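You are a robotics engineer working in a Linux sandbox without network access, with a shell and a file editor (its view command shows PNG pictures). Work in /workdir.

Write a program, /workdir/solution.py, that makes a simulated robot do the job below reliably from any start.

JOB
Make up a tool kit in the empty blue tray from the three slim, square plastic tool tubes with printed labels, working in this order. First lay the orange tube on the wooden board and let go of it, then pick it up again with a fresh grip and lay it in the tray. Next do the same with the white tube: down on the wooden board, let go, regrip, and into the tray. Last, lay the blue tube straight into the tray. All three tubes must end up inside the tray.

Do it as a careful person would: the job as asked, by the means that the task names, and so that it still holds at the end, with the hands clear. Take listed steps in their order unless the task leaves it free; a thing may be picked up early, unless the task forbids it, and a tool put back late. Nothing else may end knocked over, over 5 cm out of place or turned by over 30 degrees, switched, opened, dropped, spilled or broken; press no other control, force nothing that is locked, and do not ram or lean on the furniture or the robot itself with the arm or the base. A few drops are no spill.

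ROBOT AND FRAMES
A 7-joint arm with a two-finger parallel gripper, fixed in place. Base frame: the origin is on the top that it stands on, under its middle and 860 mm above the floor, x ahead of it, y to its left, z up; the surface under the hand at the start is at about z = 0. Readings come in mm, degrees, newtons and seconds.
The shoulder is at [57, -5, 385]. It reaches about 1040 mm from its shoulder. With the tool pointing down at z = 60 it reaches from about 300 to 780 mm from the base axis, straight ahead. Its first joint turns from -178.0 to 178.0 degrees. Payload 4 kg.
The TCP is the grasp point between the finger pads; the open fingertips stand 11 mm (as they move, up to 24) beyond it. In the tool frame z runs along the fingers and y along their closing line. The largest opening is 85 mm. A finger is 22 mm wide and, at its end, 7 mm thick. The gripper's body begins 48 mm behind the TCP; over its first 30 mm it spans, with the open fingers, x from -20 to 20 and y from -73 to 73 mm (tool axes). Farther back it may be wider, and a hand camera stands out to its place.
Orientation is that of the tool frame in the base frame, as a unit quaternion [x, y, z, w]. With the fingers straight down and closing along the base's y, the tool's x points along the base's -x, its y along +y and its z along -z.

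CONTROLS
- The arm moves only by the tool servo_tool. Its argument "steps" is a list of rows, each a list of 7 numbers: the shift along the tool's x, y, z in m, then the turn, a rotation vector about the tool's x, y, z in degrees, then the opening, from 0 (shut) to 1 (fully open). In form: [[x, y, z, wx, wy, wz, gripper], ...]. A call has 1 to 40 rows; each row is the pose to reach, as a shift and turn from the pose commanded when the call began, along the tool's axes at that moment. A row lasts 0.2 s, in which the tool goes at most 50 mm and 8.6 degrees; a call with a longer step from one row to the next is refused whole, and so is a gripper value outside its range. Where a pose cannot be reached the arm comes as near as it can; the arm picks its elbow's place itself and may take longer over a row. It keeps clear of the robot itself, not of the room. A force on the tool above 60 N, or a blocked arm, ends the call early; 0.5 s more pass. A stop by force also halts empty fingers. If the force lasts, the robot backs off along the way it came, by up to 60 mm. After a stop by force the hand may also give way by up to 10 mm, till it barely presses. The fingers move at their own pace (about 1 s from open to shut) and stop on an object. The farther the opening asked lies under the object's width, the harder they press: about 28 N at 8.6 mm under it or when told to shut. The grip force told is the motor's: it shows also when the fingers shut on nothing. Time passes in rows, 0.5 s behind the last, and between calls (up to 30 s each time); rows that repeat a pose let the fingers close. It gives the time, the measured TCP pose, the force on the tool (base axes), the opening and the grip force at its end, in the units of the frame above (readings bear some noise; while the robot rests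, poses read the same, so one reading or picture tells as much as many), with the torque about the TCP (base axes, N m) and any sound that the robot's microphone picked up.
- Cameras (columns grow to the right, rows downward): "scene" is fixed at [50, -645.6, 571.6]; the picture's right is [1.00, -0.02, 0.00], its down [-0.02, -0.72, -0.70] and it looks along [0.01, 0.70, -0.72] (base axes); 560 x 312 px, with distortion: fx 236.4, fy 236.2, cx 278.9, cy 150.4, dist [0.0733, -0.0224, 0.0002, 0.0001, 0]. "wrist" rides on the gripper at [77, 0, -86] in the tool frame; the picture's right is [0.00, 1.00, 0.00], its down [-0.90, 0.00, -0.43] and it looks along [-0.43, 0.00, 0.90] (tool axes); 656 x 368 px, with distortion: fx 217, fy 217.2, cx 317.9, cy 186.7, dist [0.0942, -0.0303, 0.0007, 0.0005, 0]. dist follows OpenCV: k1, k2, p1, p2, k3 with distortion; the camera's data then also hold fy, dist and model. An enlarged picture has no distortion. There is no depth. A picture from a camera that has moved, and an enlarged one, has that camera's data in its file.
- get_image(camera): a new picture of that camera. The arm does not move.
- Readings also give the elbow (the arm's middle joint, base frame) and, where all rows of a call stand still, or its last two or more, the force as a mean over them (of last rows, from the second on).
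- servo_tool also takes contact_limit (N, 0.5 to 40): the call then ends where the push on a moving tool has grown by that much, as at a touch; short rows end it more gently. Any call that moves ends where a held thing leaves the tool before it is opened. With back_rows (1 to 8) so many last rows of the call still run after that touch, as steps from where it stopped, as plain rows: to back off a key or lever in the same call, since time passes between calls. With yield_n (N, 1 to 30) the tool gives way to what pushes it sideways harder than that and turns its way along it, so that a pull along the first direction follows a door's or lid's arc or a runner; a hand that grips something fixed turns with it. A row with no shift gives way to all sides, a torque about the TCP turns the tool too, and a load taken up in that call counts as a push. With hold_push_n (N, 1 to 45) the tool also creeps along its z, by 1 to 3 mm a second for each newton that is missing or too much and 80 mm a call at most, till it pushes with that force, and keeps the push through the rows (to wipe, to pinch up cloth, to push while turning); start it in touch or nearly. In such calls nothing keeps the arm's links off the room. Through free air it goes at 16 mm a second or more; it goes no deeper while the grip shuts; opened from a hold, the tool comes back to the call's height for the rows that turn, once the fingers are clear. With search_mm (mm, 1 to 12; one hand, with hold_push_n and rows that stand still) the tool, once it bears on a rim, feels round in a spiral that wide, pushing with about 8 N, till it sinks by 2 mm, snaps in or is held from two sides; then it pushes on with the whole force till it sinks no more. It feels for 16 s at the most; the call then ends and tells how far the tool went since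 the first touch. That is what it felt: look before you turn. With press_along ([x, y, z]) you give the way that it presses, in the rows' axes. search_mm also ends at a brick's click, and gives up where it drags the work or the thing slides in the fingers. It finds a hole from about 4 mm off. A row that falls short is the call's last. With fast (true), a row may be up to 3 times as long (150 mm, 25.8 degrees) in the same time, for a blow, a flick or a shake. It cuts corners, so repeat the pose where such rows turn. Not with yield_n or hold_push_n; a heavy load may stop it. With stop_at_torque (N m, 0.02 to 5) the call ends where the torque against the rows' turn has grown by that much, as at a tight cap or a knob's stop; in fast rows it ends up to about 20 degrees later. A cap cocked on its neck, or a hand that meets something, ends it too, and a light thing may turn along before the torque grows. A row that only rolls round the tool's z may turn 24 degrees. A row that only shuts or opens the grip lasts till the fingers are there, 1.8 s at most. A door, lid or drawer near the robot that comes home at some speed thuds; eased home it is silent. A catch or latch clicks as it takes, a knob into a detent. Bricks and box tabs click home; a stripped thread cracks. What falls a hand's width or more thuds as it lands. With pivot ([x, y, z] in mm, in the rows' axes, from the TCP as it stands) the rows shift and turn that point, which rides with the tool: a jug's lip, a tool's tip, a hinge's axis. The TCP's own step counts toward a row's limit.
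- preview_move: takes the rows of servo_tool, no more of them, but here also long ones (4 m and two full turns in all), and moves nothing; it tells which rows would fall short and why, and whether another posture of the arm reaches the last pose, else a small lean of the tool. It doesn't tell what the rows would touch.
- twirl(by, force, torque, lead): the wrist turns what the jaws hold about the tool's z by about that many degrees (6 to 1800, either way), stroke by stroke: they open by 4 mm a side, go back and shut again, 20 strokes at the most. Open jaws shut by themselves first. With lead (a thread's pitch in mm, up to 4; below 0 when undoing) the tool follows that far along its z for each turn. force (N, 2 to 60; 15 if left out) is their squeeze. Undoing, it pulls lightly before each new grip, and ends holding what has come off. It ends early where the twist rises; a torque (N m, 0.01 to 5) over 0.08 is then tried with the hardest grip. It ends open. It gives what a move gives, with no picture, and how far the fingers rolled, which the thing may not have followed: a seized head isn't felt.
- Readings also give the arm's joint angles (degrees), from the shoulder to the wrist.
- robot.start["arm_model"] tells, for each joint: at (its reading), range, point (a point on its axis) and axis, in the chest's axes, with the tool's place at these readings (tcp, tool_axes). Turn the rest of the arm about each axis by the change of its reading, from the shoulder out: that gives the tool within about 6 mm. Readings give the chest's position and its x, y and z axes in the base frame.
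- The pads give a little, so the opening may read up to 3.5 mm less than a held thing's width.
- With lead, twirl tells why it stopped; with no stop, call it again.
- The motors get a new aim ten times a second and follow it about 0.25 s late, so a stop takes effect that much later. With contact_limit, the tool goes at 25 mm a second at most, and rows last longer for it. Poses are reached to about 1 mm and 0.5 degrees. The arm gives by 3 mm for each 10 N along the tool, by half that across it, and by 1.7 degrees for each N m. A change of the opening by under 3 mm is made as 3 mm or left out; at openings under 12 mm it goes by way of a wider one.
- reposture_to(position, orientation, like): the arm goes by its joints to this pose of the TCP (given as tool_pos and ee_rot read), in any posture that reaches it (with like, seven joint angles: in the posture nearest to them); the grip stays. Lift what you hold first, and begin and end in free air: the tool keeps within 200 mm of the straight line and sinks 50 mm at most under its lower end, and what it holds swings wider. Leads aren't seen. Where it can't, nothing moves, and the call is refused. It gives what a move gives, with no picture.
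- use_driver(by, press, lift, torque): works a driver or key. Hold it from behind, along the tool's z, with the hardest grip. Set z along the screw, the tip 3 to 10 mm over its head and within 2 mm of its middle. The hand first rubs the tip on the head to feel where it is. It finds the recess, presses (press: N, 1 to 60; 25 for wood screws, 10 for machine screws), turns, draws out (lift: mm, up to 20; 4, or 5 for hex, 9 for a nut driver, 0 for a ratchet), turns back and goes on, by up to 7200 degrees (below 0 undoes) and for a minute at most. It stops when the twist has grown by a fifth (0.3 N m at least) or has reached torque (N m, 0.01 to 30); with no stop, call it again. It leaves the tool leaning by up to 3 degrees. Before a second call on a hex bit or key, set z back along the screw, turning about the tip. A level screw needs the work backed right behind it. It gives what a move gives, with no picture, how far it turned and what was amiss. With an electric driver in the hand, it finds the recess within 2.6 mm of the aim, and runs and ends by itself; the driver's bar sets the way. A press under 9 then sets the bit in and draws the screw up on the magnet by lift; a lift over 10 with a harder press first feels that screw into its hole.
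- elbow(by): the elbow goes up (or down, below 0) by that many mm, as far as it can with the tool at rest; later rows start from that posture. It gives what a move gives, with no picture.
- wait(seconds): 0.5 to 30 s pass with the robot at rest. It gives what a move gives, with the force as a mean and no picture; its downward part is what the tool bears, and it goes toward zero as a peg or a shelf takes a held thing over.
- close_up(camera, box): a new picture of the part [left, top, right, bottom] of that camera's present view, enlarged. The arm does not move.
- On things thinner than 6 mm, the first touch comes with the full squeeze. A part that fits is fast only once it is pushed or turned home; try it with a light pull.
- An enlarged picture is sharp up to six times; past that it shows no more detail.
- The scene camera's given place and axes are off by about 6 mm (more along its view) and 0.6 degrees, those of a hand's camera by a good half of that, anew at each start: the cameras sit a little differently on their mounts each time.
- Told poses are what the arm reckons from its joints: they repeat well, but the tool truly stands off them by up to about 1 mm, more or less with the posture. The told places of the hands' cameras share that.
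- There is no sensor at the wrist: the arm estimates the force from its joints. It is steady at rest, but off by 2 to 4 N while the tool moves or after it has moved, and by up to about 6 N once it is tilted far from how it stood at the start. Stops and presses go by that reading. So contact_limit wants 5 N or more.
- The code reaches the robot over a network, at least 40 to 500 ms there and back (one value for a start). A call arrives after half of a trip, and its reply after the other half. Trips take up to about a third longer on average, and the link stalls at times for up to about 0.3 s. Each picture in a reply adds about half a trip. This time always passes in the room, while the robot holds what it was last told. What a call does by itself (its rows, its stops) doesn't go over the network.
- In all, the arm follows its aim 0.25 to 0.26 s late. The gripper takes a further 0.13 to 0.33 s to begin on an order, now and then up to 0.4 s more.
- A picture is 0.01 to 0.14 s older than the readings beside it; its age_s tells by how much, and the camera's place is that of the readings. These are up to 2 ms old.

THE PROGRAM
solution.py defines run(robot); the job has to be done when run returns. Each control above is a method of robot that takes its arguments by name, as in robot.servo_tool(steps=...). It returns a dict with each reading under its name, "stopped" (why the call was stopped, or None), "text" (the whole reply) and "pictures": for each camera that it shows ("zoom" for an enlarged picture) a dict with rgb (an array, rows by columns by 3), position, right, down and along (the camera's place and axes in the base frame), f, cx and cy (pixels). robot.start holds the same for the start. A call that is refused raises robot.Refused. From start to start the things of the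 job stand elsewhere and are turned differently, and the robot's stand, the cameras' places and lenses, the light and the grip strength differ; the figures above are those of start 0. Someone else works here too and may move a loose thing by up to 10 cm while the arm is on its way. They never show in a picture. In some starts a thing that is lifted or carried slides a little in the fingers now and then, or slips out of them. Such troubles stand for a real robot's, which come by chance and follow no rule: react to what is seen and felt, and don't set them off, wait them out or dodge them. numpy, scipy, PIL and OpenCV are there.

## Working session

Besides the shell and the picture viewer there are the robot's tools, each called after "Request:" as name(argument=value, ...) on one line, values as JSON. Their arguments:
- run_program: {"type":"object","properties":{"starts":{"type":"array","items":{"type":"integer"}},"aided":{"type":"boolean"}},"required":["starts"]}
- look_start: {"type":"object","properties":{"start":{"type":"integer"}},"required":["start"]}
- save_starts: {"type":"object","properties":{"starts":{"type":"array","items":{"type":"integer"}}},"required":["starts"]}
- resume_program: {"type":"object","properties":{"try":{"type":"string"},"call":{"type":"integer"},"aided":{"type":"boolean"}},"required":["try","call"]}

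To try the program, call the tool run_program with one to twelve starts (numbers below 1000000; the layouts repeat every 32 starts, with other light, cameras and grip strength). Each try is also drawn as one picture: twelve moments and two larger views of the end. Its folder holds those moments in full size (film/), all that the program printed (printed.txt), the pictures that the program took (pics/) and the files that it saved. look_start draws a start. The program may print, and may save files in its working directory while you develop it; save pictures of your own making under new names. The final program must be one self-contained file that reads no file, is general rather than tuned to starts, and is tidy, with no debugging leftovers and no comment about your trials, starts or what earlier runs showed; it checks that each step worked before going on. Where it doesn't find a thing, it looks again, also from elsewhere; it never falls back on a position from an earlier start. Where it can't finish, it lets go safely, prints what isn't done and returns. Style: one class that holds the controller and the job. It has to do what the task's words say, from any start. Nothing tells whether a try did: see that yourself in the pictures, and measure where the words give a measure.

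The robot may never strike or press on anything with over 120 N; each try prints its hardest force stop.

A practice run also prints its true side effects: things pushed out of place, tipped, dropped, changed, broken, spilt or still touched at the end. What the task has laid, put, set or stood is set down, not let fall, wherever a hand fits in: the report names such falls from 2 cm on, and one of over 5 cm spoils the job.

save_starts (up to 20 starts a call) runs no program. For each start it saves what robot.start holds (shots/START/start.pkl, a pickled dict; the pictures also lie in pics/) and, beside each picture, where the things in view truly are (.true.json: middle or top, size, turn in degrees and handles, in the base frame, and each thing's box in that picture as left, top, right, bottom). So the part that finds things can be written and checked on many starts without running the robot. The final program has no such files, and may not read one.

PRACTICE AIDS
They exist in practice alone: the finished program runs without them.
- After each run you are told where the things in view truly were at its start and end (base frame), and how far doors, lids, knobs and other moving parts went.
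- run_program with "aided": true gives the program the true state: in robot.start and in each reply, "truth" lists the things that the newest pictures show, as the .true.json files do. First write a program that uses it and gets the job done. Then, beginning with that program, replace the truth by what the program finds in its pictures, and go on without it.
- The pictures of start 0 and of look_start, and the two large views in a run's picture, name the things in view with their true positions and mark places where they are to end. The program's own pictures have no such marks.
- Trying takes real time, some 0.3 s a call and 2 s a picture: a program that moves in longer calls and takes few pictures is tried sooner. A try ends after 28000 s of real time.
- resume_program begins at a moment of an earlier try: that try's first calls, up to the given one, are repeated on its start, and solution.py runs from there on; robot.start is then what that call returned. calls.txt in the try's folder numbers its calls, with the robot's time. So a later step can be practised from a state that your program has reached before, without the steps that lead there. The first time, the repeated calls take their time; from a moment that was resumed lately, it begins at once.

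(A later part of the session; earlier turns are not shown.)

```bash
cd /workdir; cat dev/see.py
```

```text
    # ------------------------------------------------------------------ geometry

    @staticmethod
    def wrap(angle):
        return (angle + 180.0) % 360.0 - 180.0

    @staticmethod
    def ramp(value, zero, one):
        return np.clip((value - zero) / (one - zero), 0.0, 1.0)

    @staticmethod
    def heading(vector):
        return np.degrees(np.arctan2(vector[..., 1], vector[..., 0]))

    @staticmethod
    def direction(angle):
        return np.stack([np.cos(np.radians(angle)), np.sin(np.radians(angle))], -1)

    @staticmethod
    def box(x, y, foot, yaw, size):
        """An upright box that stands at height foot."""
        cos, sin = np.cos(np.radians(yaw)), np.sin(np.radians(yaw))
        return SimpleNamespace(centre=np.array([x, y, foot + size[2] / 2]), size=np.asarray(size, float),
                               axes=np.array([[cos, -sin, 0.0], [sin, cos, 0.0], [0.0, 0.0, 1.0]]))

    def tube_between(self, ends):
        """A tube whose axis runs through these two points."""
        axis = ends[1] - ends[0]
        angles = [self.heading(axis), -np.degrees(np.arcsin(axis[2] / np.linalg.norm(axis)))]
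        return SimpleNamespace(centre=ends.mean(axis=0), size=TUBE,
                               axes=Rotation.from_euler("ZY", angles, degrees=True).as_matrix())

    @staticmethod
    def axis_points(box, count):
        return box.centre + np.linspace(-0.5, 0.5, count)[:, None] * box.size[0] * box.axes[:, 0]

    def footing(self, box):
        """A box's x, y and yaw."""
        return np.array([*box.centre[:2], self.heading(box.axes[:, 0])])

    @staticmethod
    def corners(box):
        return box.centre + (CORNERS * box.size) @ box.axes.T

    @staticmethod
    def inset(box, xy):
        """How far these places lie inside the outline of an upright box."""
        local = (np.asarray(xy)[..., :2] - box.centre[:2]) @ box.axes[:2, :2]
        return (box.size[:2] / 2 - np.abs(local)).min(axis=-1)

    @staticmethod
    def same_place(box, other):
        return np.linalg.norm(box.centre - other.centre) < 12 and abs(box.axes[:, 0] @ other.axes[:, 0]) > 0.98

    def tray_walls(self):
        return [SimpleNamespace(centre=self.tray.centre + side * (TRAY[axis] - TRAY_WALL) / 2 * self.tray.axes[:, axis],
                                axes=self.tray.axes, size=np.where(np.arange(3) == axis, TRAY_WALL, TRAY))
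                for axis in (0, 1) for side in (-1, 1)]

    def lying(self, tube):
        """The tube as it would lie flat on what is under it."""
        x, y, yaw = self.footing(tube)
        return self.box(x, y, float(self.surface(tube.centre)), yaw, TUBE)

    def surface(self, xy):
        """Height of the bench, the board or the tray's floor under these places."""
        height = np.zeros(np.shape(xy)[:-1])
        for box, top in ((self.tray, TRAY_FLOOR), (self.board, BOARD[2])):
            if box is not None:
                height = np.where(self.inset(box, xy) > 0, top, height)
        return height

    # ------------------------------------------------------------------ pictures

    def make_view(self, picture):
        """A picture without distortion, with its colours and the pixels that the hand leaves free."""
        rgb = picture["rgb"]
        lens = np.array([[picture["f"], 0, picture["cx"]],
                         [0, picture.get("fy", picture["f"]), picture["cy"]], [0, 0, 1.0]])
        shown = np.ones(rgb.shape[:2], np.uint8)
        if "dist" in picture:
            rgb, shown = (cv2.undistort(image, lens, np.asarray(picture["dist"], float))
                          for image in (rgb, shown))
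        rgb = cv2.GaussianBlur(np.float32(np.minimum(rgb * self.gains / 255, 1)), (0, 0), 0.7)
        hue, saturation, value = cv2.split(cv2.cvtColor(rgb, cv2.COLOR_RGB2HSV))
        light = float(np.percentile(value, 85))
        dark = (value < 0.42 * light) & (np.ptp(rgb, axis=2) < 0.1)
        dark[:len(dark) // 2] = False
        labels = ndimage.label(dark | (shown == 0))[0]
        hand = np.isin(labels, labels[-1][labels[-1] > 0]) & dark
        hidden = ndimage.binary_dilation(hand, iterations=4) | ndimage.binary_dilation(shown == 0, iterations=2)
        axes = np.array([picture["right"], picture["down"], picture["along"]])
        lab = cv2.cvtColor(rgb, cv2.COLOR_RGB2Lab) / np.float32(light)
        return SimpleNamespace(rgb=rgb, lab=lab, hue=hue, saturation=saturation, value=value, light=light,
                               free=(~hidden).astype(np.float32), matrix=lens @ axes, f=picture["f"],
                               position=np.array(picture["position"], float))

    def balance_colours(self, view):
        """Sets the gains by the bench's green; only part of the way, as its sheen changes it too."""
        bench = view.rgb[(self.tint(view, 125, 185, 0.25) > 0.9) & (view.value < 0.96)]
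        if len(bench) > 1000:
            self.gains = np.sqrt(BENCH_GREEN / np.median(bench / bench[:, 1:2], axis=0))

    @staticmethod
    def altered(thing, **changes):
        return SimpleNamespace(**{**vars(thing), **changes})

    @staticmethod
    def project(view, points):
        rays = (points - view.position) @ view.matrix.T
        return np.clip(rays[..., :2] / np.maximum(rays[..., 2:], 1e-3), -2e4, 2e4).astype(np.float32)

    @staticmethod
    def sample(image, pixels):
        grid = pixels if pixels.ndim == 3 else pixels[None]
        values = cv2.remap(image, grid.astype(np.float32), None, cv2.INTER_LINEAR)
        return values.reshape(pixels.shape[:-1] + image.shape[2:])

    def outline_mask(self, view, points, margin=0):
        mask = np.zeros(view.hue.shape, np.uint8)
        cv2.fillConvexPoly(mask, cv2.convexHull(np.rint(self.project(view, points)).astype(np.int32)), 1)
        return cv2.dilate(mask, np.ones((2 * margin + 1,) * 2, np.uint8)) > 0

    def tint(self, view, low, high, saturation):
        """How well each pixel falls into a range of hues, from 0 to 1."""
        return (self.ramp(view.hue, low - 3, low + 3) * self.ramp(view.hue, high + 3, high - 3)
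                * self.ramp(view.saturation, saturation - 0.05, saturation + 0.05)
                * self.ramp(view.value, 0.12 * view.light, 0.22 * view.light))

    def paleness(self, view):
        return (self.ramp(view.saturation, 0.21, 0.13)
                * self.ramp(view.value, 0.45 * view.light, 0.6 * view.light))

    @staticmethod
    def highlights(view, width, print_width=1):
        """By how much patches up to this many pixels wide are whiter than what is round them."""
        white = cv2.morphologyEx(view.rgb.min(axis=2), cv2.MORPH_CLOSE, np.ones((print_width,) * 2, np.uint8))
        disc = cv2.getStructuringElement(cv2.MORPH_ELLIPSE, (width, width))
        return cv2.morphologyEx(white, cv2.MORPH_TOPHAT, disc) / view.light

    def wood(self, view):
        return self.tint(view, 22, 75, 0.16) * self.ramp(view.value, 0.35 * view.light, 0.5 * view.light)

    def tray_blue(self, view):
        return self.tint(view, 186, 232, 0.33)

    def plastic(self, lab, colour):
        """How well these Lab colours suit a tube; a label counts as white."""
        light, red, yellow = np.moveaxis(lab, -1, 0)
        if colour == "orange":
            return self.ramp(red, 9, 15) * self.ramp(yellow, 12, 20)
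        if colour == "blue":
            return self.ramp(red, -8, -2) * self.ramp(yellow, -11, -17)
        return self.ramp(light, 45, 60) * self.ramp(abs(red - 1), 15, 9) * self.ramp(abs(yellow - 4), 20, 14)

    # ------------------------------------------------------------------ finding things

    @staticmethod
    def plan_grid(cell, area=PLAN_AREA):
        return np.stack(np.meshgrid(np.arange(area[0], area[1], cell), np.arange(area[2], area[3], cell)), -1)

    def plan_view(self, views, maps, grid, height):
        """The mean of the views' maps, seen from above at this height, and how many views show each cell."""
        points = np.dstack([grid, np.broadcast_to(height, grid.shape[:2])])
        total, count = 0.0, 0.0
        for view, image in zip(views, maps):
            pixels = self.project(view, points)
            free = self.sample(view.free, pixels)
            total, count = total + free * self.sample(image, pixels), count + free
        return total / np.maximum(count, 1e-3), count

    def match_rectangle(self, plan, grid, size, gap, band):
        """Places (x, y, yaw) where a rectangle of this size stands out best in a plan view."""
        cell = grid[0, 1, 0] - grid[0, 0, 0]
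        reach = int((np.hypot(*size[:2]) / 2 + gap + band) / cell) + 1
        offsets = np.stack(np.meshgrid(*[np.arange(-reach, reach + 1) * cell] * 2), -1)
        yaws = np.arange(0.0, 180.0, 6.0)
        scores = []
        for yaw in yaws:
            beyond = np.abs(offsets @ self.box(0, 0, 0, yaw, size).axes[:2, :2]) - size[:2] / 2
            inside = beyond.max(-1) < 0
            kernel = inside / inside.sum()
            for side in (0, 1):
                strip = (beyond[..., side] > gap) & (beyond[..., side] < gap + band) & (beyond[..., 1 - side] < 0)
                kernel -= 0.5 * strip / strip.sum()
            scores.append(cv2.filter2D(plan, -1, kernel.astype(np.float32), borderType=cv2.BORDER_CONSTANT))
        return self.best_places(scores, yaws, grid, 2, size[0] / 3)

    @staticmethod
    def best_places(scores, yaws, grid, number, apart):
        best, turn = np.max(scores, 0), np.argmax(scores, 0)
        places = []
        while len(places) < number and best.max() > 0.2:
            at = np.unravel_index(best.argmax(), best.shape)
            places.append(np.array([*grid[at], yaws[turn[at]]]))
            best[np.linalg.norm(grid - grid[at], axis=-1) < apart] = 0
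        return places

    def edge_contrast(self, view, image, box, band):
        """The contrast along a box's outline: inside minus outside in a map, or any change in a colour picture."""
        hull = cv2.convexHull(self.project(view, self.corners(box)), clockwise=False)[:, 0]
        edges = np.roll(hull, -1, 0) - hull
        lengths = np.linalg.norm(edges, axis=1) + 1e-6
        share = (np.arange(24) + 0.5) / 24
        points = (hull[:, None] + edges[:, None] * share[:, None]).reshape(-1, 2)
        normals = np.repeat(edges[:, ::-1] * [1, -1] / lengths[:, None], len(share), 0)
        pixels = max(1.2, band * view.f / np.linalg.norm(box.centre - view.position))
        probes = points + normals * pixels * np.array([-1.0, -0.4, 0.4, 1.0])[:, None, None]
        values = self.sample(image, probes)
        contrast = values[:2].mean(0) - values[2:].mean(0)
        if image.ndim == 3:
            contrast = np.tanh(np.linalg.norm(contrast, axis=1) / 21)
        free = self.sample(view.free, probes).min(0)
        weights = np.repeat(np.sqrt(lengths) / np.sqrt(lengths).sum(), len(share)) / len(share)
        return SimpleNamespace(total=weights @ (contrast * free), seen=weights @ free, contrast=contrast * free,
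                               weights=weights, points=points, normals=normals)

    def fit_outlines(self, views, maps, make_boxes, start, steps, bands, stiffness=0.0):
        """Adjusts the numbers that make some boxes till their outlines lie on the maps' edges."""
        def misfit(change, band):
            totals = [self.edge_contrast(view, image, box, band).total
                      for box in make_boxes(start + change * steps) for view, image in zip(views, maps)]
            return stiffness * (change @ change) - sum(totals)

        change = np.zeros(len(start))
        for band in bands:
            simplex = np.vstack([change, change + np.eye(len(start)) * band / bands[0]])
            change = optimize.minimize(misfit, change, (band,), "Nelder-Mead",
                                       options={"initial_simplex": simplex, "xatol": 0.02, "fatol": 1e-3}).x
        return start + change * steps

    def fit_box(self, views, maps, make_box, *settings):
        return make_box(self.fit_outlines(views, maps, lambda numbers: [make_box(numbers)], *settings))

    def find_slab(self, views, colour_map, size):
        """The board or the tray, or None where too little of its outline is seen."""
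        maps = [colour_map(view).astype(np.float32) for view in views]
        grid = self.plan_grid(6.0)
        plan = self.plan_view(views, maps, grid, 0.7 * size[2])[0]
        best, best_score = None, 0.45
        for place in self.match_rectangle(plan, grid, size, 10, 25):
            box = self.fit_box(views, maps, lambda p: self.box(p[0], p[1], 0, p[2], size),
                               place, np.array([10.0, 10.0, 3.0]), (14, 6, 2.5))
            edges = [self.edge_contrast(view, image, box, 8) for view, image in zip(views, maps)]
            score = sum(edge.total for edge in edges) / max(sum(edge.seen for edge in edges), 0.6)
            if score > best_score:
                best, best_score = box, score
                best.score = score #DEV
        return best

    def refit_slab(self, view, slab):
        """The board or tray fitted anew near its known place, or None where it is not there."""
        colour_map, least = (self.wood, 0.45) if slab is self.board else (self.tray_blue, 0.68)
        image = colour_map(view).astype(np.float32)
        box = self.fit_box([view], [image], lambda p: self.box(p[0], p[1], 0, p[2], slab.size),
                           self.footing(slab), np.array([4.0, 4.0, 1.5]), (8, 3), 0.001)
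        edge = self.edge_contrast(view, image, box, 6)
        box.score = edge.total / max(edge.seen, 0.1) #DEV
        return box if edge.total > least * max(edge.seen, 0.1) else None

    def tube_places(self, view, colour):
        """Places (x, y, yaw) of strips as long as a tube that differ from what lies on both sides of them."""
        reach = min(1.5 * view.position[2], 560)
        grid = self.plan_grid(3.0, np.repeat(view.position[:2], 2) + [-reach, reach, -reach, reach])
        pixels = self.project(view, np.dstack([grid, self.surface(grid) + 0.75 * TUBE[2]]))
        lab = cv2.blur(self.sample(view.lab, pixels), (2, 2))
        own = self.plastic(lab, colour) * self.sample(view.free, pixels)
        either = np.maximum(own, self.plastic(lab, "white") * self.sample(view.free, pixels))
        either = cv2.morphologyEx(either, cv2.MORPH_CLOSE, np.ones((3, 3), np.uint8))

        def at(image, distance, yaw):
            return np.roll(image, -np.rint(self.direction(yaw)[::-1] * distance / 3).astype(int), (0, 1))

        yaws = np.arange(0.0, 180.0, 6.0)
        scores = []
        for yaw in yaws:
            sides = [np.square(lab - at(lab, way, yaw + 90)) @ np.ones(3, np.float32) for way in (-19, 19)]
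            ridge = either * np.tanh(np.sqrt(np.minimum(*sides)) / 22)
            strip = np.array([at(ridge, along, yaw) for along in np.linspace(-50, 50, 9)])
            beyond = np.maximum(at(ridge, -72, yaw), at(ridge, 72, yaw))
            coloured = np.maximum(at(own, -35, yaw), at(own, 35, yaw))
            scores.append(coloured * (strip.mean(0) + 0.5 * strip.min(0) - 0.5 * beyond))
        return self.best_places(scores, yaws, grid, 4, 22)

    def tube_score(self, view, colour, box):
        """How surely this box is the tube: filled with its colour and label, edged all round, and on the bench."""
        spots = np.array([[x, y, 0.3] for x in np.linspace(-0.44, 0.44, 19) for y in (-0.22, 0, 0.22)])
        pixels = self.project(view, box.centre + (spots * box.size) @ box.axes.T)
        inside = self.sample(view.lab, pixels)
        own, label = self.plastic(inside, colour), self.plastic(inside, "white")
        if self.sample(view.free, pixels).mean() < 0.9 or own.mean() < (0.7 if colour == "white" else 0.28):
            return 0.0
        filled = np.maximum(own, label).reshape(-1, 3).max(axis=1).mean()
        edge = self.edge_contrast(view, view.lab, box, 5)
        scale = view.f / np.linalg.norm(box.centre - view.position)
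        beyond = self.sample(view.lab, edge.points + edge.normals * 6 * scale)
        body = np.median(inside[own >= own.mean() - 0.01], axis=0)
        ends_here = self.ramp(np.linalg.norm(beyond - body, axis=1), 4, 14)
        axis = (pixels[-2] - pixels[1]) / np.linalg.norm(pixels[-2] - pixels[1])
        sides = []
        for way in (axis, -axis, axis[::-1] * [1, -1], axis[::-1] * [-1, 1]):
            facing = edge.weights * (edge.normals @ way > 0.7)
            sides.append(facing @ (edge.contrast * ends_here) / max(facing.sum(), 1e-6))
        on_bench = 1.0 if self.surface(self.corners(box)).any() else self.ramp(np.mean(beyond[:, 1] < -12), 0.1, 0.3)
        doubt = 0.0
        for other in (tube for name, tube in self.tubes.items() if name != colour):
            covered = self.outline_mask(view, self.corners(other), margin=int(4 * scale))
            doubt += self.ramp(self.sample(np.float32(covered), pixels).mean(), 0.2, 0.45)
        if colour == "blue":
            doubt += self.sample(np.float32(self.wall_mask(view)), pixels).mean() * self.ramp(label.mean(), 0.4, 0.25)
        box.dbg = (own.mean(), filled, *sides, on_bench, doubt) #DEV
        return filled * on_bench * (1 - 0.5 * min(doubt, 1)) * (np.mean(sides) + min(sides)) / 2

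    def against_tray(self, view):
        """The view with the tray made green, since its blue is only a little less violet than the blue tube's."""
        outline = self.outline_mask(view, self.corners(self.tray), margin=4)
        blue = outline * self.tint(view, 170, 255, 0.15)
        bare = (blue * view.free > 0.5) & (view.hue > 195)
        if bare.sum() < 500:
            return view
        hue = np.where(bare, view.hue, np.median(view.hue[bare]))
        usual = 195 + cv2.medianBlur(np.uint8((hue - 195) * 4), int(50 * view.f / view.position[2]) | 1) / 4
        tray = blue * self.ramp(cv2.medianBlur(view.hue, 3) - usual, 4.0, 1.5)
        return self.altered(view, lab=np.float32(view.lab - tray[..., None] * [0, 40, 0]))

    def wall_mask(self, view):
        """The pixels in which the tray's walls stand."""
        inner = self.corners(self.altered(self.tray, size=TRAY - 2 * TRAY_WALL))
        floor = self.outline_mask(view, inner[::2]) & self.outline_mask(view, inner[1::2])
        return self.outline_mask(view, self.corners(self.tray), margin=2) & ~floor

    def may_be_propped(self, tube, colour, margin):
        """Whether a tube reaches so near to the board's edge, a wall or another thing that it may lie on it."""
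        points = self.axis_points(tube, 25)
        things = [*self.parts, *self.tray_walls(), *(other for name, other in self.tubes.items() if name != colour)]
        return (np.abs(self.inset(self.board, points)).min() < margin + 3
                or any(self.inset(thing, points).max() > -margin for thing in things))

    def fit_tube(self, view, colour, place):
        """The tube near this place with its score: flat on the surface or, where that fits badly, raised."""
        foot = float(self.surface(place[:2]))

        def level(numbers):
            rise = np.clip(numbers[3], -foot, 60 - foot) if len(numbers) > 3 else 0.0
            shift = (view.position[:2] - numbers[:2]) * rise / (view.position[2] - foot - TUBE[2] / 2)
            return self.box(*(numbers[:2] + shift), foot + rise, numbers[2], TUBE)

        def fit(start, steps):
            along = np.append(self.direction(start[2]), np.zeros(len(start) - 2))
            start = max((start + shift * along for shift in range(-15, 16, 3)),
                        key=lambda numbers: self.edge_contrast(view, view.lab, level(numbers), 5).total)
            tube = self.fit_box([view], [view.lab], level, start, np.array(steps, float), (7, 3.5, 2))
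            tube.score = self.tube_score(view, colour, tube)
            return tube

        flat = fit(place, (4, 4, 3))
        if flat.score > 0.8 or view.position[2] > CLEAR_HEIGHT or not self.may_be_propped(flat, colour, 12):
            return flat
        raised = fit(np.append(place, 15), (5, 5, 3, 12))
        raised.score -= 0.08
        return self.best_tube([flat, raised])

    def find_tube(self, view, colour, least=LIKELY):
        """The tube of this colour in a view, or None. Less is asked of one that lies where it is expected."""
        seen = self.against_tray(view)
        expected = self.tubes.get(colour)
        places = self.tube_places(seen, colour) + ([] if expected is None else [self.footing(expected)])
        found = [self.fit_tube(seen, colour, place) for place in places]
        for tube in found:
            tube.view = seen
            tube.score += 0.2 * (expected is not None and self.same_place(tube, expected))
        self.dbg = found #DEV
        return self.best_tube(tube for tube in found if tube.score > least)

    @staticmethod
    def best_tube(tubes):
        return max((tube for tube in tubes if tube is not None), key=lambda tube: tube.score, default=None)

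    def triangulate(self, first, second, colour):
        """A tube as two views of it agree best: level or sloping either way, at whatever height."""
        views = [first.view, second.view]
        labs = [view.lab for view in views]

        def between(ends):
            return self.tube_between(ends.reshape(2, 3))

        def contrast(ends):
            return sum(self.edge_contrast(view, view.lab, between(ends), 5).total for view in views)

        fits = []
        for tube, slopes in itertools.product((first, second), ((0,), (15, 25, 35, 45), (-15, -25, -35, -45))):
            camera = tube.view.position
            rays = self.axis_points(tube, 2) - camera
            heights = [low + np.maximum([slope, -slope], 0) for low in range(9, 75, 4) for slope in slopes]
            start = max((np.ravel(camera + rays * (pair - camera[2])[:, None] / rays[:, 2:]) for pair in heights),
                        key=contrast)
            fits.append(self.fit_box(views, labs, between, start, np.full(6, 4.0), (5, 2)))
        return max(fits, key=lambda tube: sum(self.tube_score(view, colour, tube) for view in views))

    def measure_held(self, view):
        """Finds how far off its middle the tube is held, since it may have been moved or have slid."""
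        view = self.against_tray(view)
        spots = TUBE * [[x, y, -0.5] for x in np.linspace(-0.47, 0.47, 24) for y in (-0.3, 0, 0.3)]

        def fit(held):
            box = self.held_box(held)
            edge = self.edge_contrast(view, view.lab, box, 3)
            pixels = self.project(view, box.centre + spots @ box.axes.T)
            lab = self.sample(view.lab, pixels)
            grey = self.ramp(np.linalg.norm(lab[:, 1:] - [1, 4], axis=1), 22, 14)
            filled = np.max([self.plastic(lab, held.colour), grey, 1 - self.sample(view.free, pixels)], axis=0)
            unchanged = self.ramp(abs(held.centre[0] - self.held.centre[0]), 20, 4)
            return edge.total - 0.6 * edge.seen + filled.reshape(-1, 3).max(axis=1).mean() + 0.15 * unchanged

        shifts = np.arange(-70, 71, 2) - self.held.centre[0]
        self.held = max((self.altered(self.held, centre=self.held.centre + shift * self.held.axes[:, 0])
                         for shift in shifts), key=fit)

    def find_parts(self, views):
        """Boxes round whatever covers the board."""
        grid = self.plan_grid(4.0)
        plan, count = self.plan_view(views, [self.wood(view) for view in views], grid, BOARD[2])
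        covered = (plan < 0.5) & (count > 0.5) & (self.inset(self.board, grid) > 12)
        labels, number = ndimage.label(ndimage.binary_opening(ndimage.binary_fill_holes(covered), iterations=2))
        parts = []
        for label in range(1, number + 1):
            (x, y), (length, width), yaw = cv2.minAreaRect(grid[labels == label].astype(np.float32))
            parts.append(self.box(x, y, BOARD[2], yaw, [length + 4, width + 4, PART_HEIGHT]))
        return parts

    def find_bottles(self, views):
        """The bottles' axes, by their lids: discs that all views show white at a lid's height."""
        grid = self.plan_grid(5.0)
        bright = [self.highlights(view, 51) for view in views]
        white = [self.paleness(view) * self.ramp(view.value, 0.7 * view.light, 0.9 * view.light) for view in views]
        radii = np.hypot(*np.mgrid[-6:7, -6:7]) * 5.0
        disc, ring = radii < LID_RADIUS - 4, (radii > LID_RADIUS + 4) & (radii < LID_RADIUS + 14)
        disc, ring = (np.float32(kernel / kernel.sum()) for kernel in (disc, ring))
        heights = BOTTLE_HEIGHT + np.array([-10.0, -2.0, 6.0])
        scores = []
        for height in heights:
            contrast, count, whiteness = 0.0, 0, 1.0
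            for view, *maps in zip(views, bright, white):
                (spots, free), (pale, _) = (self.plan_view([view], [image], grid, height) for image in maps)
                shown = cv2.filter2D(free, -1, disc) > 0.9
                contrast = contrast + shown * cv2.filter2D(spots, -1, disc - ring)
                whiteness = np.minimum(whiteness, np.where(shown, cv2.filter2D(pale, -1, disc), 1))
                count = count + shown
            scores.append(contrast / np.maximum(count, 1) * whiteness * (count > 1))
        best = np.max(scores, 0)
        bottles, limit = [], max(0.15, 0.35 * best.max())
        while best.max() > limit:
            at = np.unravel_index(best.argmax(), best.shape)
            bottles.append(self.box(*grid[at], 0, 0, [0, 0, BOTTLE_HEIGHT]))
            best[np.linalg.norm(grid - grid[at], axis=-1) < 1.6 * BOTTLE_RADIUS] = 0
        return bottles

    def find_upstand(self, views):
        """The bench's upstand, by its pale top edge: a long line on which the views agree at one height."""
        grid = self.plan_grid(5.0)
        maps = [self.ramp(self.highlights(view, 17), 0.04, 0.16) * self.ramp(view.saturation, 0.3, 0.2)
                for view in views]
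        best, best_length = None, 200.0
        for height in np.arange(70.0, 260.0, 8.0):
            plan, count = self.plan_view(views, maps, grid, height)
            marked = (plan > 0.5) & (count > 1.9)
            points, weights = grid[marked], plan[marked]
            for yaw in np.arange(0.0, 180.0, 1.0) if len(points) else ():
                offsets = points @ self.direction(yaw + 90)
                votes = np.bincount(((offsets - offsets.min()) / 5).astype(int), weights)
                votes = np.convolve(votes, np.ones(3))
                length = votes.max() * 5 / 3
                if length > best_length:
                    middle = offsets.min() + (votes.argmax() - 0.5) * 5
                    best, best_length = (points[np.abs(offsets - middle) < 12], height), length
        if best is None:
            return None
        points, height = best
        along = np.linalg.svd(points - points.mean(0), full_matrices=False)[2][0]
        return self.box(*points.mean(0), 0, self.heading(along), [3000, 16, height + 6])
```

```bash
cd /workdir; cat dev/act.py
```

```text
    # ------------------------------------------------------------------ poses

    def azimuth(self, place):
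        return self.heading(place[..., :2] - self.shoulder[:2])

    def radius(self, place):
        return np.linalg.norm(place[..., :2] - self.shoulder[:2], axis=-1)

    def frames(self, poses):
        """The tool's axes at these poses."""
        yaw = np.radians(self.azimuth(poses) + poses[:, 3])
        cos, sin, zero = np.cos(yaw), np.sin(yaw), np.zeros(len(poses))
        down = np.stack([cos, sin, zero, sin, -cos, zero, zero, zero, zero - 1], -1).reshape(-1, 3, 3)
        lean = Rotation.from_rotvec(np.column_stack([poses[:, 5], -poses[:, 4], zero]), degrees=True)
        return lean.as_matrix() @ down

    def within_reach(self, poses):
        """The poses, leaning outward as far as the arm needs to reach them."""
        poses = np.array(poses, float)
        outward = self.direction(self.azimuth(poses))
        for _ in range(4):
            wrist = poses[:, :3] - self.hand_length * self.frames(poses)[:, :, 2] - self.shoulder
            span = np.sqrt(np.maximum(self.wrist_reach ** 2 - wrist[:, 2] ** 2, 0))
            excess = np.maximum(np.linalg.norm(wrist[:, :2], axis=1) - span, 0)
            poses[:, 4:] += outward * np.degrees(excess / self.hand_length)[:, None]
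        return poses

    def poses_for(self, targets, yaws, leans, offsets):
        """Poses that bring points of the tool frame (offsets) to the targets, the camera heading at yaws."""
        poses = np.column_stack([targets, np.zeros(len(targets)), leans])
        for _ in range(3):
            poses[:, 3] = self.wrap(yaws - self.azimuth(poses))
            poses[:, :3] = targets - np.einsum("nij,nj->ni", self.frames(poses), offsets)
            poses[:, 4:] = leans
            poses = self.within_reach(poses)
        poses[:, 3] = self.wrap(yaws - self.azimuth(poses))
        return poses

    def tool(self):
        """The TCP and the tool's axes as they read now."""
        return np.array(self.reading["tool_pos"], float), Rotation.from_quat(self.reading["ee_rot"]).as_matrix()

    def pose(self):
        place, axes = self.tool()
        lean = self.direction(self.heading(axes[:, 2])) * np.degrees(np.arccos(min(1.0, -axes[2, 2])))
        upright = Rotation.from_rotvec([-lean[1], lean[0], 0], degrees=True).apply(axes[:, 0])
        joint = self.reading["joint angles"][6]
        turn = joint + self.wrap(self.heading(upright) - self.azimuth(place) - joint)
        return np.array([*place, turn, *lean])

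    @staticmethod
    def at_height(pose, height):
        return np.array([*pose[:2], height, *pose[3:]])

    # ------------------------------------------------------------------ room round the hand

    @staticmethod
    def fingertip(opening):
        """How far the fingertips stand beyond the TCP."""
        return np.sqrt(57.5 ** 2 - (opening / 2 - 5.5) ** 2) - 33.4

    def hand_shape(self, opening):
        """The hand and the held tube as discs (x, y, z, radius) in the tool frame."""
        half, tip = opening / 2, self.fingertip(opening)
        finger = [(8, half + 3.5, tip, 4), (4, half + 8, tip - 5, 4), (8, half + 3.5, tip - 36, 4),
                  (14, half + 8, tip - 37, 6), (5, half + 24, tip - 43, 8),
                  (5, (half + 83) / 2, (tip - 110) / 2, 8), (5, 59, -67, 8), (5, 59, -90, 8)]
        discs = [(x * i, y * j, z, r) for x, y, z, r in finger for i in (-1, 1) for j in (-1, 1)]
        discs += [(0, 0, -48, 24), (0, 0, -75, 39), (0, 0, -130, 46), (0, 0, -200, 48), (0, 0, -270, 56)]
        discs += [(-42, y, -72, 17) for y in (-8, 8)] + [(60, 0, -95, 10), (84, 0, -75, 20), (84, 0, -115, 20)]
        discs += [(55, y, z, 20) for y in (-28, 0, 28) for z in (-135, -180)]
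        if self.held is not None:
            discs += [(*(self.held.centre + along * self.held.axes[:, 0] + [0, 0, 4]), 9.5)
                      for along in np.linspace(-52, 52, 9)]
        return np.array(discs, float)

    def obstacles(self):
        """Each as (box, rounding, the gap wanted beside it, the gap wanted above it)."""
        found = [(bottle, BOTTLE_RADIUS, 35, 25) for bottle in self.bottles]
        found += [(part, 0, 15, 8) for part in self.parts]
        found += [(tube, 0, 10, 5) for tube in self.tubes.values()]
        if self.upstand is not None:
            found.append((self.upstand, 0, 25, 20))
        if self.board is not None:
            found.append((self.board, 0, 14, 1))
        if self.tray is not None:
            found += [(wall, 0, 14, 4) for wall in self.tray_walls()]
        return found

    def discs_at(self, poses, opening):
        shape = self.hand_shape(opening)
        return poses[:, None, :3] + shape[:, :3] @ self.frames(poses).transpose(0, 2, 1), shape[:, 3]

    @staticmethod
    def room_beside(obstacle, points, radii):
        """For each pose's discs, the narrowest gap to the obstacle as a share of the gap wanted."""
        box, rounding, beside, above = obstacle
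        beyond = np.abs((points[..., :2] - box.centre[:2]) @ box.axes[:2, :2]) - box.size[:2] / 2
        long, wide = beyond[..., 0], beyond[..., 1]
        gap = np.hypot(np.maximum(long, 0), np.maximum(wide, 0)) + np.minimum(np.maximum(long, wide), 0)
        low = points[..., 2] < box.centre[2] + box.size[2] / 2 + above
        return np.where(low, gap - radii - rounding, np.inf).min(axis=1) / beside

    def room(self, poses, opening, ignoring=None):
        """1 where a pose has all the room wanted, 0 where it touches something or the arm cannot take it."""
        points, radii = self.discs_at(poses, opening)
        shares = [self.room_beside(item, points, radii) for item in self.obstacles() if item[0] is not ignoring]
        shares += [(self.radius(poses) - MIN_RADIUS + 40) / 40, (MAX_AZIMUTH + 12 - np.abs(self.azimuth(poses))) / 8]
        return np.minimum(np.min(shares, axis=0), 1.0)

    # ------------------------------------------------------------------ moving

    def line(self, start, end, step):
        """Poses along the straight way, at most this far and a quarter as many degrees apart."""
        shares = np.linspace(0, 1, 41)[:, None]
        fine = self.within_reach(start + shares * (end - start))
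        turns = Rotation.from_matrix(self.frames(fine))
        effort = np.maximum(np.linalg.norm(np.diff(fine[:, :3], axis=0), axis=1) / step,
                            np.degrees((turns[:-1].inv() * turns[1:]).magnitude()) / min(step / 4, 7.0))
        done = np.append(0, np.cumsum(effort + 1e-6))
        count = int(np.ceil(done[-1]))
        marks = np.linspace(0, done[-1], count + 1)
        if count > 2:
            marks = np.sort(np.append(marks, [marks[1] * 0.35, marks[-1] - marks[1] * 0.35]))
        return self.within_reach(start + np.interp(marks[1:], done, shares[:, 0])[:, None] * (end - start))

    def move(self, target, step=None, **limits):
        """Goes straight to a pose. Tells whether it got there without a stop."""
        poses = self.line(self.pose(), np.asarray(target, float), step or (40 if self.held is None else 28))
        for first in range(0, len(poses), 39):
            part = poses[first:first + 39]
            place, axes = self.tool()
            turns = Rotation.from_matrix(axes.T @ self.frames(part)).as_rotvec(degrees=True)
            rows = np.column_stack([(part[:, :3] - place) @ axes / 1000, turns,
                                    np.full(len(part), self.opening / FULL_OPENING)]).tolist()
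            self.reading = self.robot.servo_tool(steps=rows + rows[-1:], **limits)
            if self.held is not None and not self.gripping():
                self.put_held_tube_off()
                return False
            if self.reading["stopped"] or np.linalg.norm(self.tool()[0] - part[-1, :3]) > 6:
                return False
        return True

    def lower(self, pose, step):
        """Goes down to a pose by feel, trying a stop again gently. Returns how far above it the hand is held up."""
        held = self.held
        for attempt in range(4):
            height = self.pose()[2]
            arrived = self.move(pose, step, contact_limit=TOUCH_FORCE)
            if arrived or self.held is not held or attempt > 0 and height - self.pose()[2] < 2:
                break
            step = 2.5
        return self.pose()[2] - pose[2]

    def rise(self, height=CARRY_HEIGHT):
        if self.pose()[2] < height - 10:
            self.move(self.at_height(self.pose(), height), step=20)

    def set_opening(self, opening):
        self.opening = opening
        self.reading = self.robot.servo_tool(steps=[[0, 0, 0, 0, 0, 0, opening / FULL_OPENING]] * 3)

    def gripping(self):
        """Whether the shut fingers stand a tube's width apart."""
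        return TUBE[1] - 6 < self.reading["opening"] < TUBE[1] + 9

    def held_box(self, held=None):
        """The held tube's box in the base frame."""
        held = held or self.held
        place, axes = self.tool()
        return SimpleNamespace(centre=place + axes @ held.centre, axes=axes @ held.axes, size=held.size)

    def put_held_tube_off(self):
        """Notes that the tube is out of the hand, let go or lost, and expects it right below."""
        self.tubes[self.held.colour] = self.lying(self.held_box())
        self.held = None

    def routes(self, start, end):
        """Ways from one pose to another, as lists of poses, the shortest first."""
        top = max(start[2], end[2])
        azimuths = np.linspace(self.azimuth(start), self.azimuth(end), 5)
        spots = [start[:2], end[:2], (start[:2] + end[:2]) / 2]
        spots += [self.shoulder[:2] + radius * self.direction(azimuth)
                  for radius in (350, 470, 590) for azimuth in azimuths]
        ways = [[end]] if abs(start[2] - end[2]) < 60 else []
        for spot in spots:
            before, after = (np.array([*spot, top, *pose[3:]]) for pose in (start, end))
            ways += [[self.at_height(start, top), before, after, self.at_height(end, top), end],
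                     [self.at_height(start, top), (before + after) / 2, self.at_height(end, top), end]]
        high = max(top, CLEAR_HEIGHT)
        ways.append([self.at_height(start, high), self.at_height(end, high), end])
        ways.insert(0, [self.at_height(start, top), self.at_height(end, top), end])

        def length(way):
            steps = np.diff([start, *way], axis=0)
            return np.linalg.norm(steps[:, :4] * [1, 1, 2, 2], axis=1).round().sum()

        return sorted(ways, key=length)

    def travel(self, target):
        """Goes round the obstacles to a pose; it stops where a held tube gets lost."""
        start, opening = self.pose(), max(self.opening, self.reading["opening"])
        target = self.within_reach([target])[0]
        enough = 0.9 * max(0.3, self.room(np.array([start, target]), opening).min())
        best, best_room = None, -np.inf
        for way in self.routes(start, target):
            poses = np.vstack([self.line(a, b, 25) for a, b in zip([start, *way], way)])
            room = self.room(poses, opening).min()
            if room > best_room + 0.02:
                best, best_room = way, room
            if room >= enough:
                break
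        held = self.held
        for pose in best:
            if np.abs(pose - self.pose()).max() > 2.0 or pose is best[-1]:
                arrived = self.move(pose, **({} if best_room > 0 else {"contact_limit": TOUCH_FORCE}))
                if not arrived and self.held is held:
                    arrived = self.move(pose, 5, contact_limit=TOUCH_FORCE)
                if self.held is not held:
                    return
                if not arrived:
                    raise RuntimeError("the arm is blocked on its way")

    # ------------------------------------------------------------------ looking round

    def look(self):
        reply = self.robot.get_image(camera="wrist")
        self.shot = reply #DEV
        view = self.make_view(reply["pictures"]["wrist"])
        view.tool = self.tool()
        view.position += view.tool[1] @ self.camera_shift
        return view

    def calibrate(self, views):
        """Finds how the hand's camera sits on its mount, by where the finger pads stand in all views alike."""
        place, axes = views[-1].tool
        opening = self.reading["opening"]
        brightest = np.max([view.value / view.light for view in views], axis=0)
        dark = np.float32(self.ramp(brightest, 0.9, 0.45))
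        whole = self.altered(views[-1], free=np.ones_like(dark))

        def pads(shift):
            centres = [[0, side * (opening + PAD[1]) / 2, self.fingertip(opening) - PAD[2] / 2] for side in (-1, 1)]
            return [SimpleNamespace(centre=place + axes @ (centre - shift), axes=axes, size=PAD) for centre in centres]

        self.camera_shift = self.fit_outlines([whole], [dark], pads, np.zeros(3), np.full(3, 3.0), (6, 3, 1.2), 0.001)
        for view in views:
            view.position += view.tool[1] @ self.camera_shift

    def past_held_tube(self, view):
        """The view without the pixels that the held tube covers."""
        if self.held is None:
            return view
        covered = self.outline_mask(view, self.corners(self.held_box()), margin=10)
        return self.altered(view, free=view.free * ~covered)

    def overview(self, azimuth, radius=470.0):
        """A view from high above the bench."""
        outward = self.direction(np.clip(azimuth, -MAX_AZIMUTH, MAX_AZIMUTH))
        self.travel(np.array([*(self.shoulder[:2] + radius * outward), SURVEY_HEIGHT, 0, *(12 * outward)]))
        return self.past_held_tube(self.look())

    def close_view(self, place, unlike=None):
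        """A view of a place from nearby; with unlike, from another side than that view."""
        if self.held is None:
            self.rise()
            self.opening = FULL_OPENING
        options = itertools.product(range(0, 360, 20), (-30, 30, 90), (0, -70, 70, -140, 140), (0, 1))
        yaws, ahead, aside, high = np.array(list(options), float).T
        targets = np.column_stack([np.tile(place[:2], (len(yaws), 1)), np.where(high, CLEAR_HEIGHT, VIEW_HEIGHT)])
        poses = self.poses_for(targets, yaws, np.zeros((len(yaws), 2)), np.column_stack([ahead, aside, 0 * yaws]))
        merit = (2 * self.room(poses, self.opening) - self.turning_cost(poses) - 0.8 * high
                 - np.abs(ahead - 30) / 250 - np.abs(aside) / 600 - np.linalg.norm(poses[:, 4:], axis=1) / 100)
        if unlike is not None:
            tcp, axes = unlike.tool
            frames = self.frames(poses)
            cameras = poses[:, :3] + frames @ ((unlike.position - tcp) @ axes)
            merit += np.minimum(np.abs((cameras - unlike.position) @ axes[:, 1]), 120) / 250
            merit += 0.2 * np.abs(frames[:, :, 0] @ axes[:, 1])
        self.travel(poses[merit.argmax()])
        return self.past_held_tube(self.look())

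    def sweep_azimuths(self):
        """Directions from which the bench is seen whole, starting at the end nearer to the hand."""
        azimuths = self.azimuth(self.board.centre) + np.array([-38, -12, 14, 36, 54, 70, 86])
        azimuths = np.unique(np.clip(azimuths, -MAX_AZIMUTH, MAX_AZIMUTH))
        return azimuths[::-1] if self.azimuth(self.pose()) > azimuths.mean() else azimuths

    def survey(self):
        """Rises clear of everything and finds the things and the obstacles."""
        if not self.move(self.at_height(self.pose(), CLEAR_HEIGHT + 10), step=25):
            raise RuntimeError("the hand cannot rise from its start")
        self.board = self.find_slab([self.make_view(self.robot.start["pictures"]["scene"])], self.wood, BOARD)
        if self.board is None:
            self.board = self.search_slab("board", self.wood, BOARD, (0, -45, 45))
        self.balance_colours(self.make_view(self.robot.start["pictures"]["wrist"]))
        views = [self.overview(azimuth) for azimuth in self.sweep_azimuths()]
        self.calibrate(views)
        self.board = self.find_slab(views, self.wood, BOARD) or self.board
        self.parts = self.find_parts(views)
        self.bottles = self.find_bottles(views)
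        self.upstand = self.find_upstand(views)
        self.tray = (self.find_slab(views, self.tray_blue, TRAY)
                     or self.search_slab("tray", self.tray_blue, TRAY, self.sweep_azimuths()))
        for colour in ("orange", "blue", "white"):
            tube = self.best_tube([self.find_tube(view, colour) for view in views])
            if tube is not None:
                self.tubes[colour] = tube

    def search_slab(self, name, colour_map, size, azimuths, near=None):
        """Looks for the board or the tray: closely round a place where one is given, then from high above."""
        views = []
        for _ in range(0 if near is None else 2):
            views.append(self.close_view(near, *views))
        slab = self.find_slab(views, colour_map, size) if views else None
        for azimuth in azimuths:
            slab = slab or self.find_slab([self.overview(azimuth, 560)], colour_map, size)
        if slab is None:
            raise RuntimeError(f"the {name} is not found")
        return slab

    def check_slab(self, name, view):
        """Makes sure where the board or the tray stands; if it has been moved, what lies on it has gone along."""
        slab, colour_map = (self.board, self.wood) if name == "board" else (self.tray, self.tray_blue)
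        found = (self.refit_slab(view, slab)
                 or self.search_slab(name, colour_map, slab.size, self.sweep_azimuths(), slab.centre))
        if found.axes[:, 0] @ slab.axes[:, 0] < 0:
            found.axes = found.axes * [-1, -1, 1]
        if not self.same_place(found, slab):
            turn = found.axes @ slab.axes.T
            for thing in (*self.tubes.values(), *self.parts):
                if self.inset(slab, thing.centre) > 0:
                    thing.centre, thing.axes = found.centre + turn @ (thing.centre - slab.centre), turn @ thing.axes
        elif name == "board":
            return
        slab.centre, slab.axes = found.centre, found.axes

    def check_neighbours(self, view, place, colour):
        """Notes where the other tubes round a place lie now, as far as the view shows them clearly."""
        for name, known in list(self.tubes.items()):
            if name != colour and np.linalg.norm((known.centre - place)[:2]) < 130:
                self.tubes[name] = self.find_tube(view, name, SURE) or known

    def look_closely(self, colour, place):
        """The tube round this place or None, seen from a second side where the first leaves a doubt."""
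        view, tube = None, None
        for _ in range(2):
            view = self.close_view(place, view)
            self.check_neighbours(view, place, colour)
            tube = self.best_tube([tube, self.find_tube(view, colour)])
            if tube is not None and tube.score > SURE:
                break
        return tube

    def search_tube(self, colour):
        """Looks for a tube round its last known place, then wherever a view from high above hints at it."""
        tube = self.look_closely(colour, self.tubes[colour].centre) if colour in self.tubes else None
        for azimuth in self.sweep_azimuths():
            if tube is None:
                hint = self.find_tube(self.overview(azimuth), colour, HINT)
                tube = hint and self.look_closely(colour, hint.centre)
        if tube is None:
            raise RuntimeError(f"the {colour} tube is not found")
        return tube

    def locate(self, colour, view=None):
        """Finds where a tube lies now: in this view if it shows it, and from two sides if it may not lie flat."""
        tube = self.tubes[colour] = view and self.find_tube(view, colour) or self.search_tube(colour)
        if self.may_be_propped(tube, colour, 8) or not self.lies_flat(tube):
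            again = self.find_tube(self.close_view(tube.centre, tube.view), colour, HINT)
            if again is not None and np.linalg.norm((again.centre - tube.centre)[:2]) < 35:
                solid = self.triangulate(tube, again, colour)
                self.tubes[colour] = self.lying(solid) if self.lies_flat(solid) else solid
        return self.tubes[colour]

    def lies_flat(self, tube):
        ends = self.axis_points(tube, 2)
        return (ends[:, 2] - self.lying(tube).centre[2]).max() < 7
```

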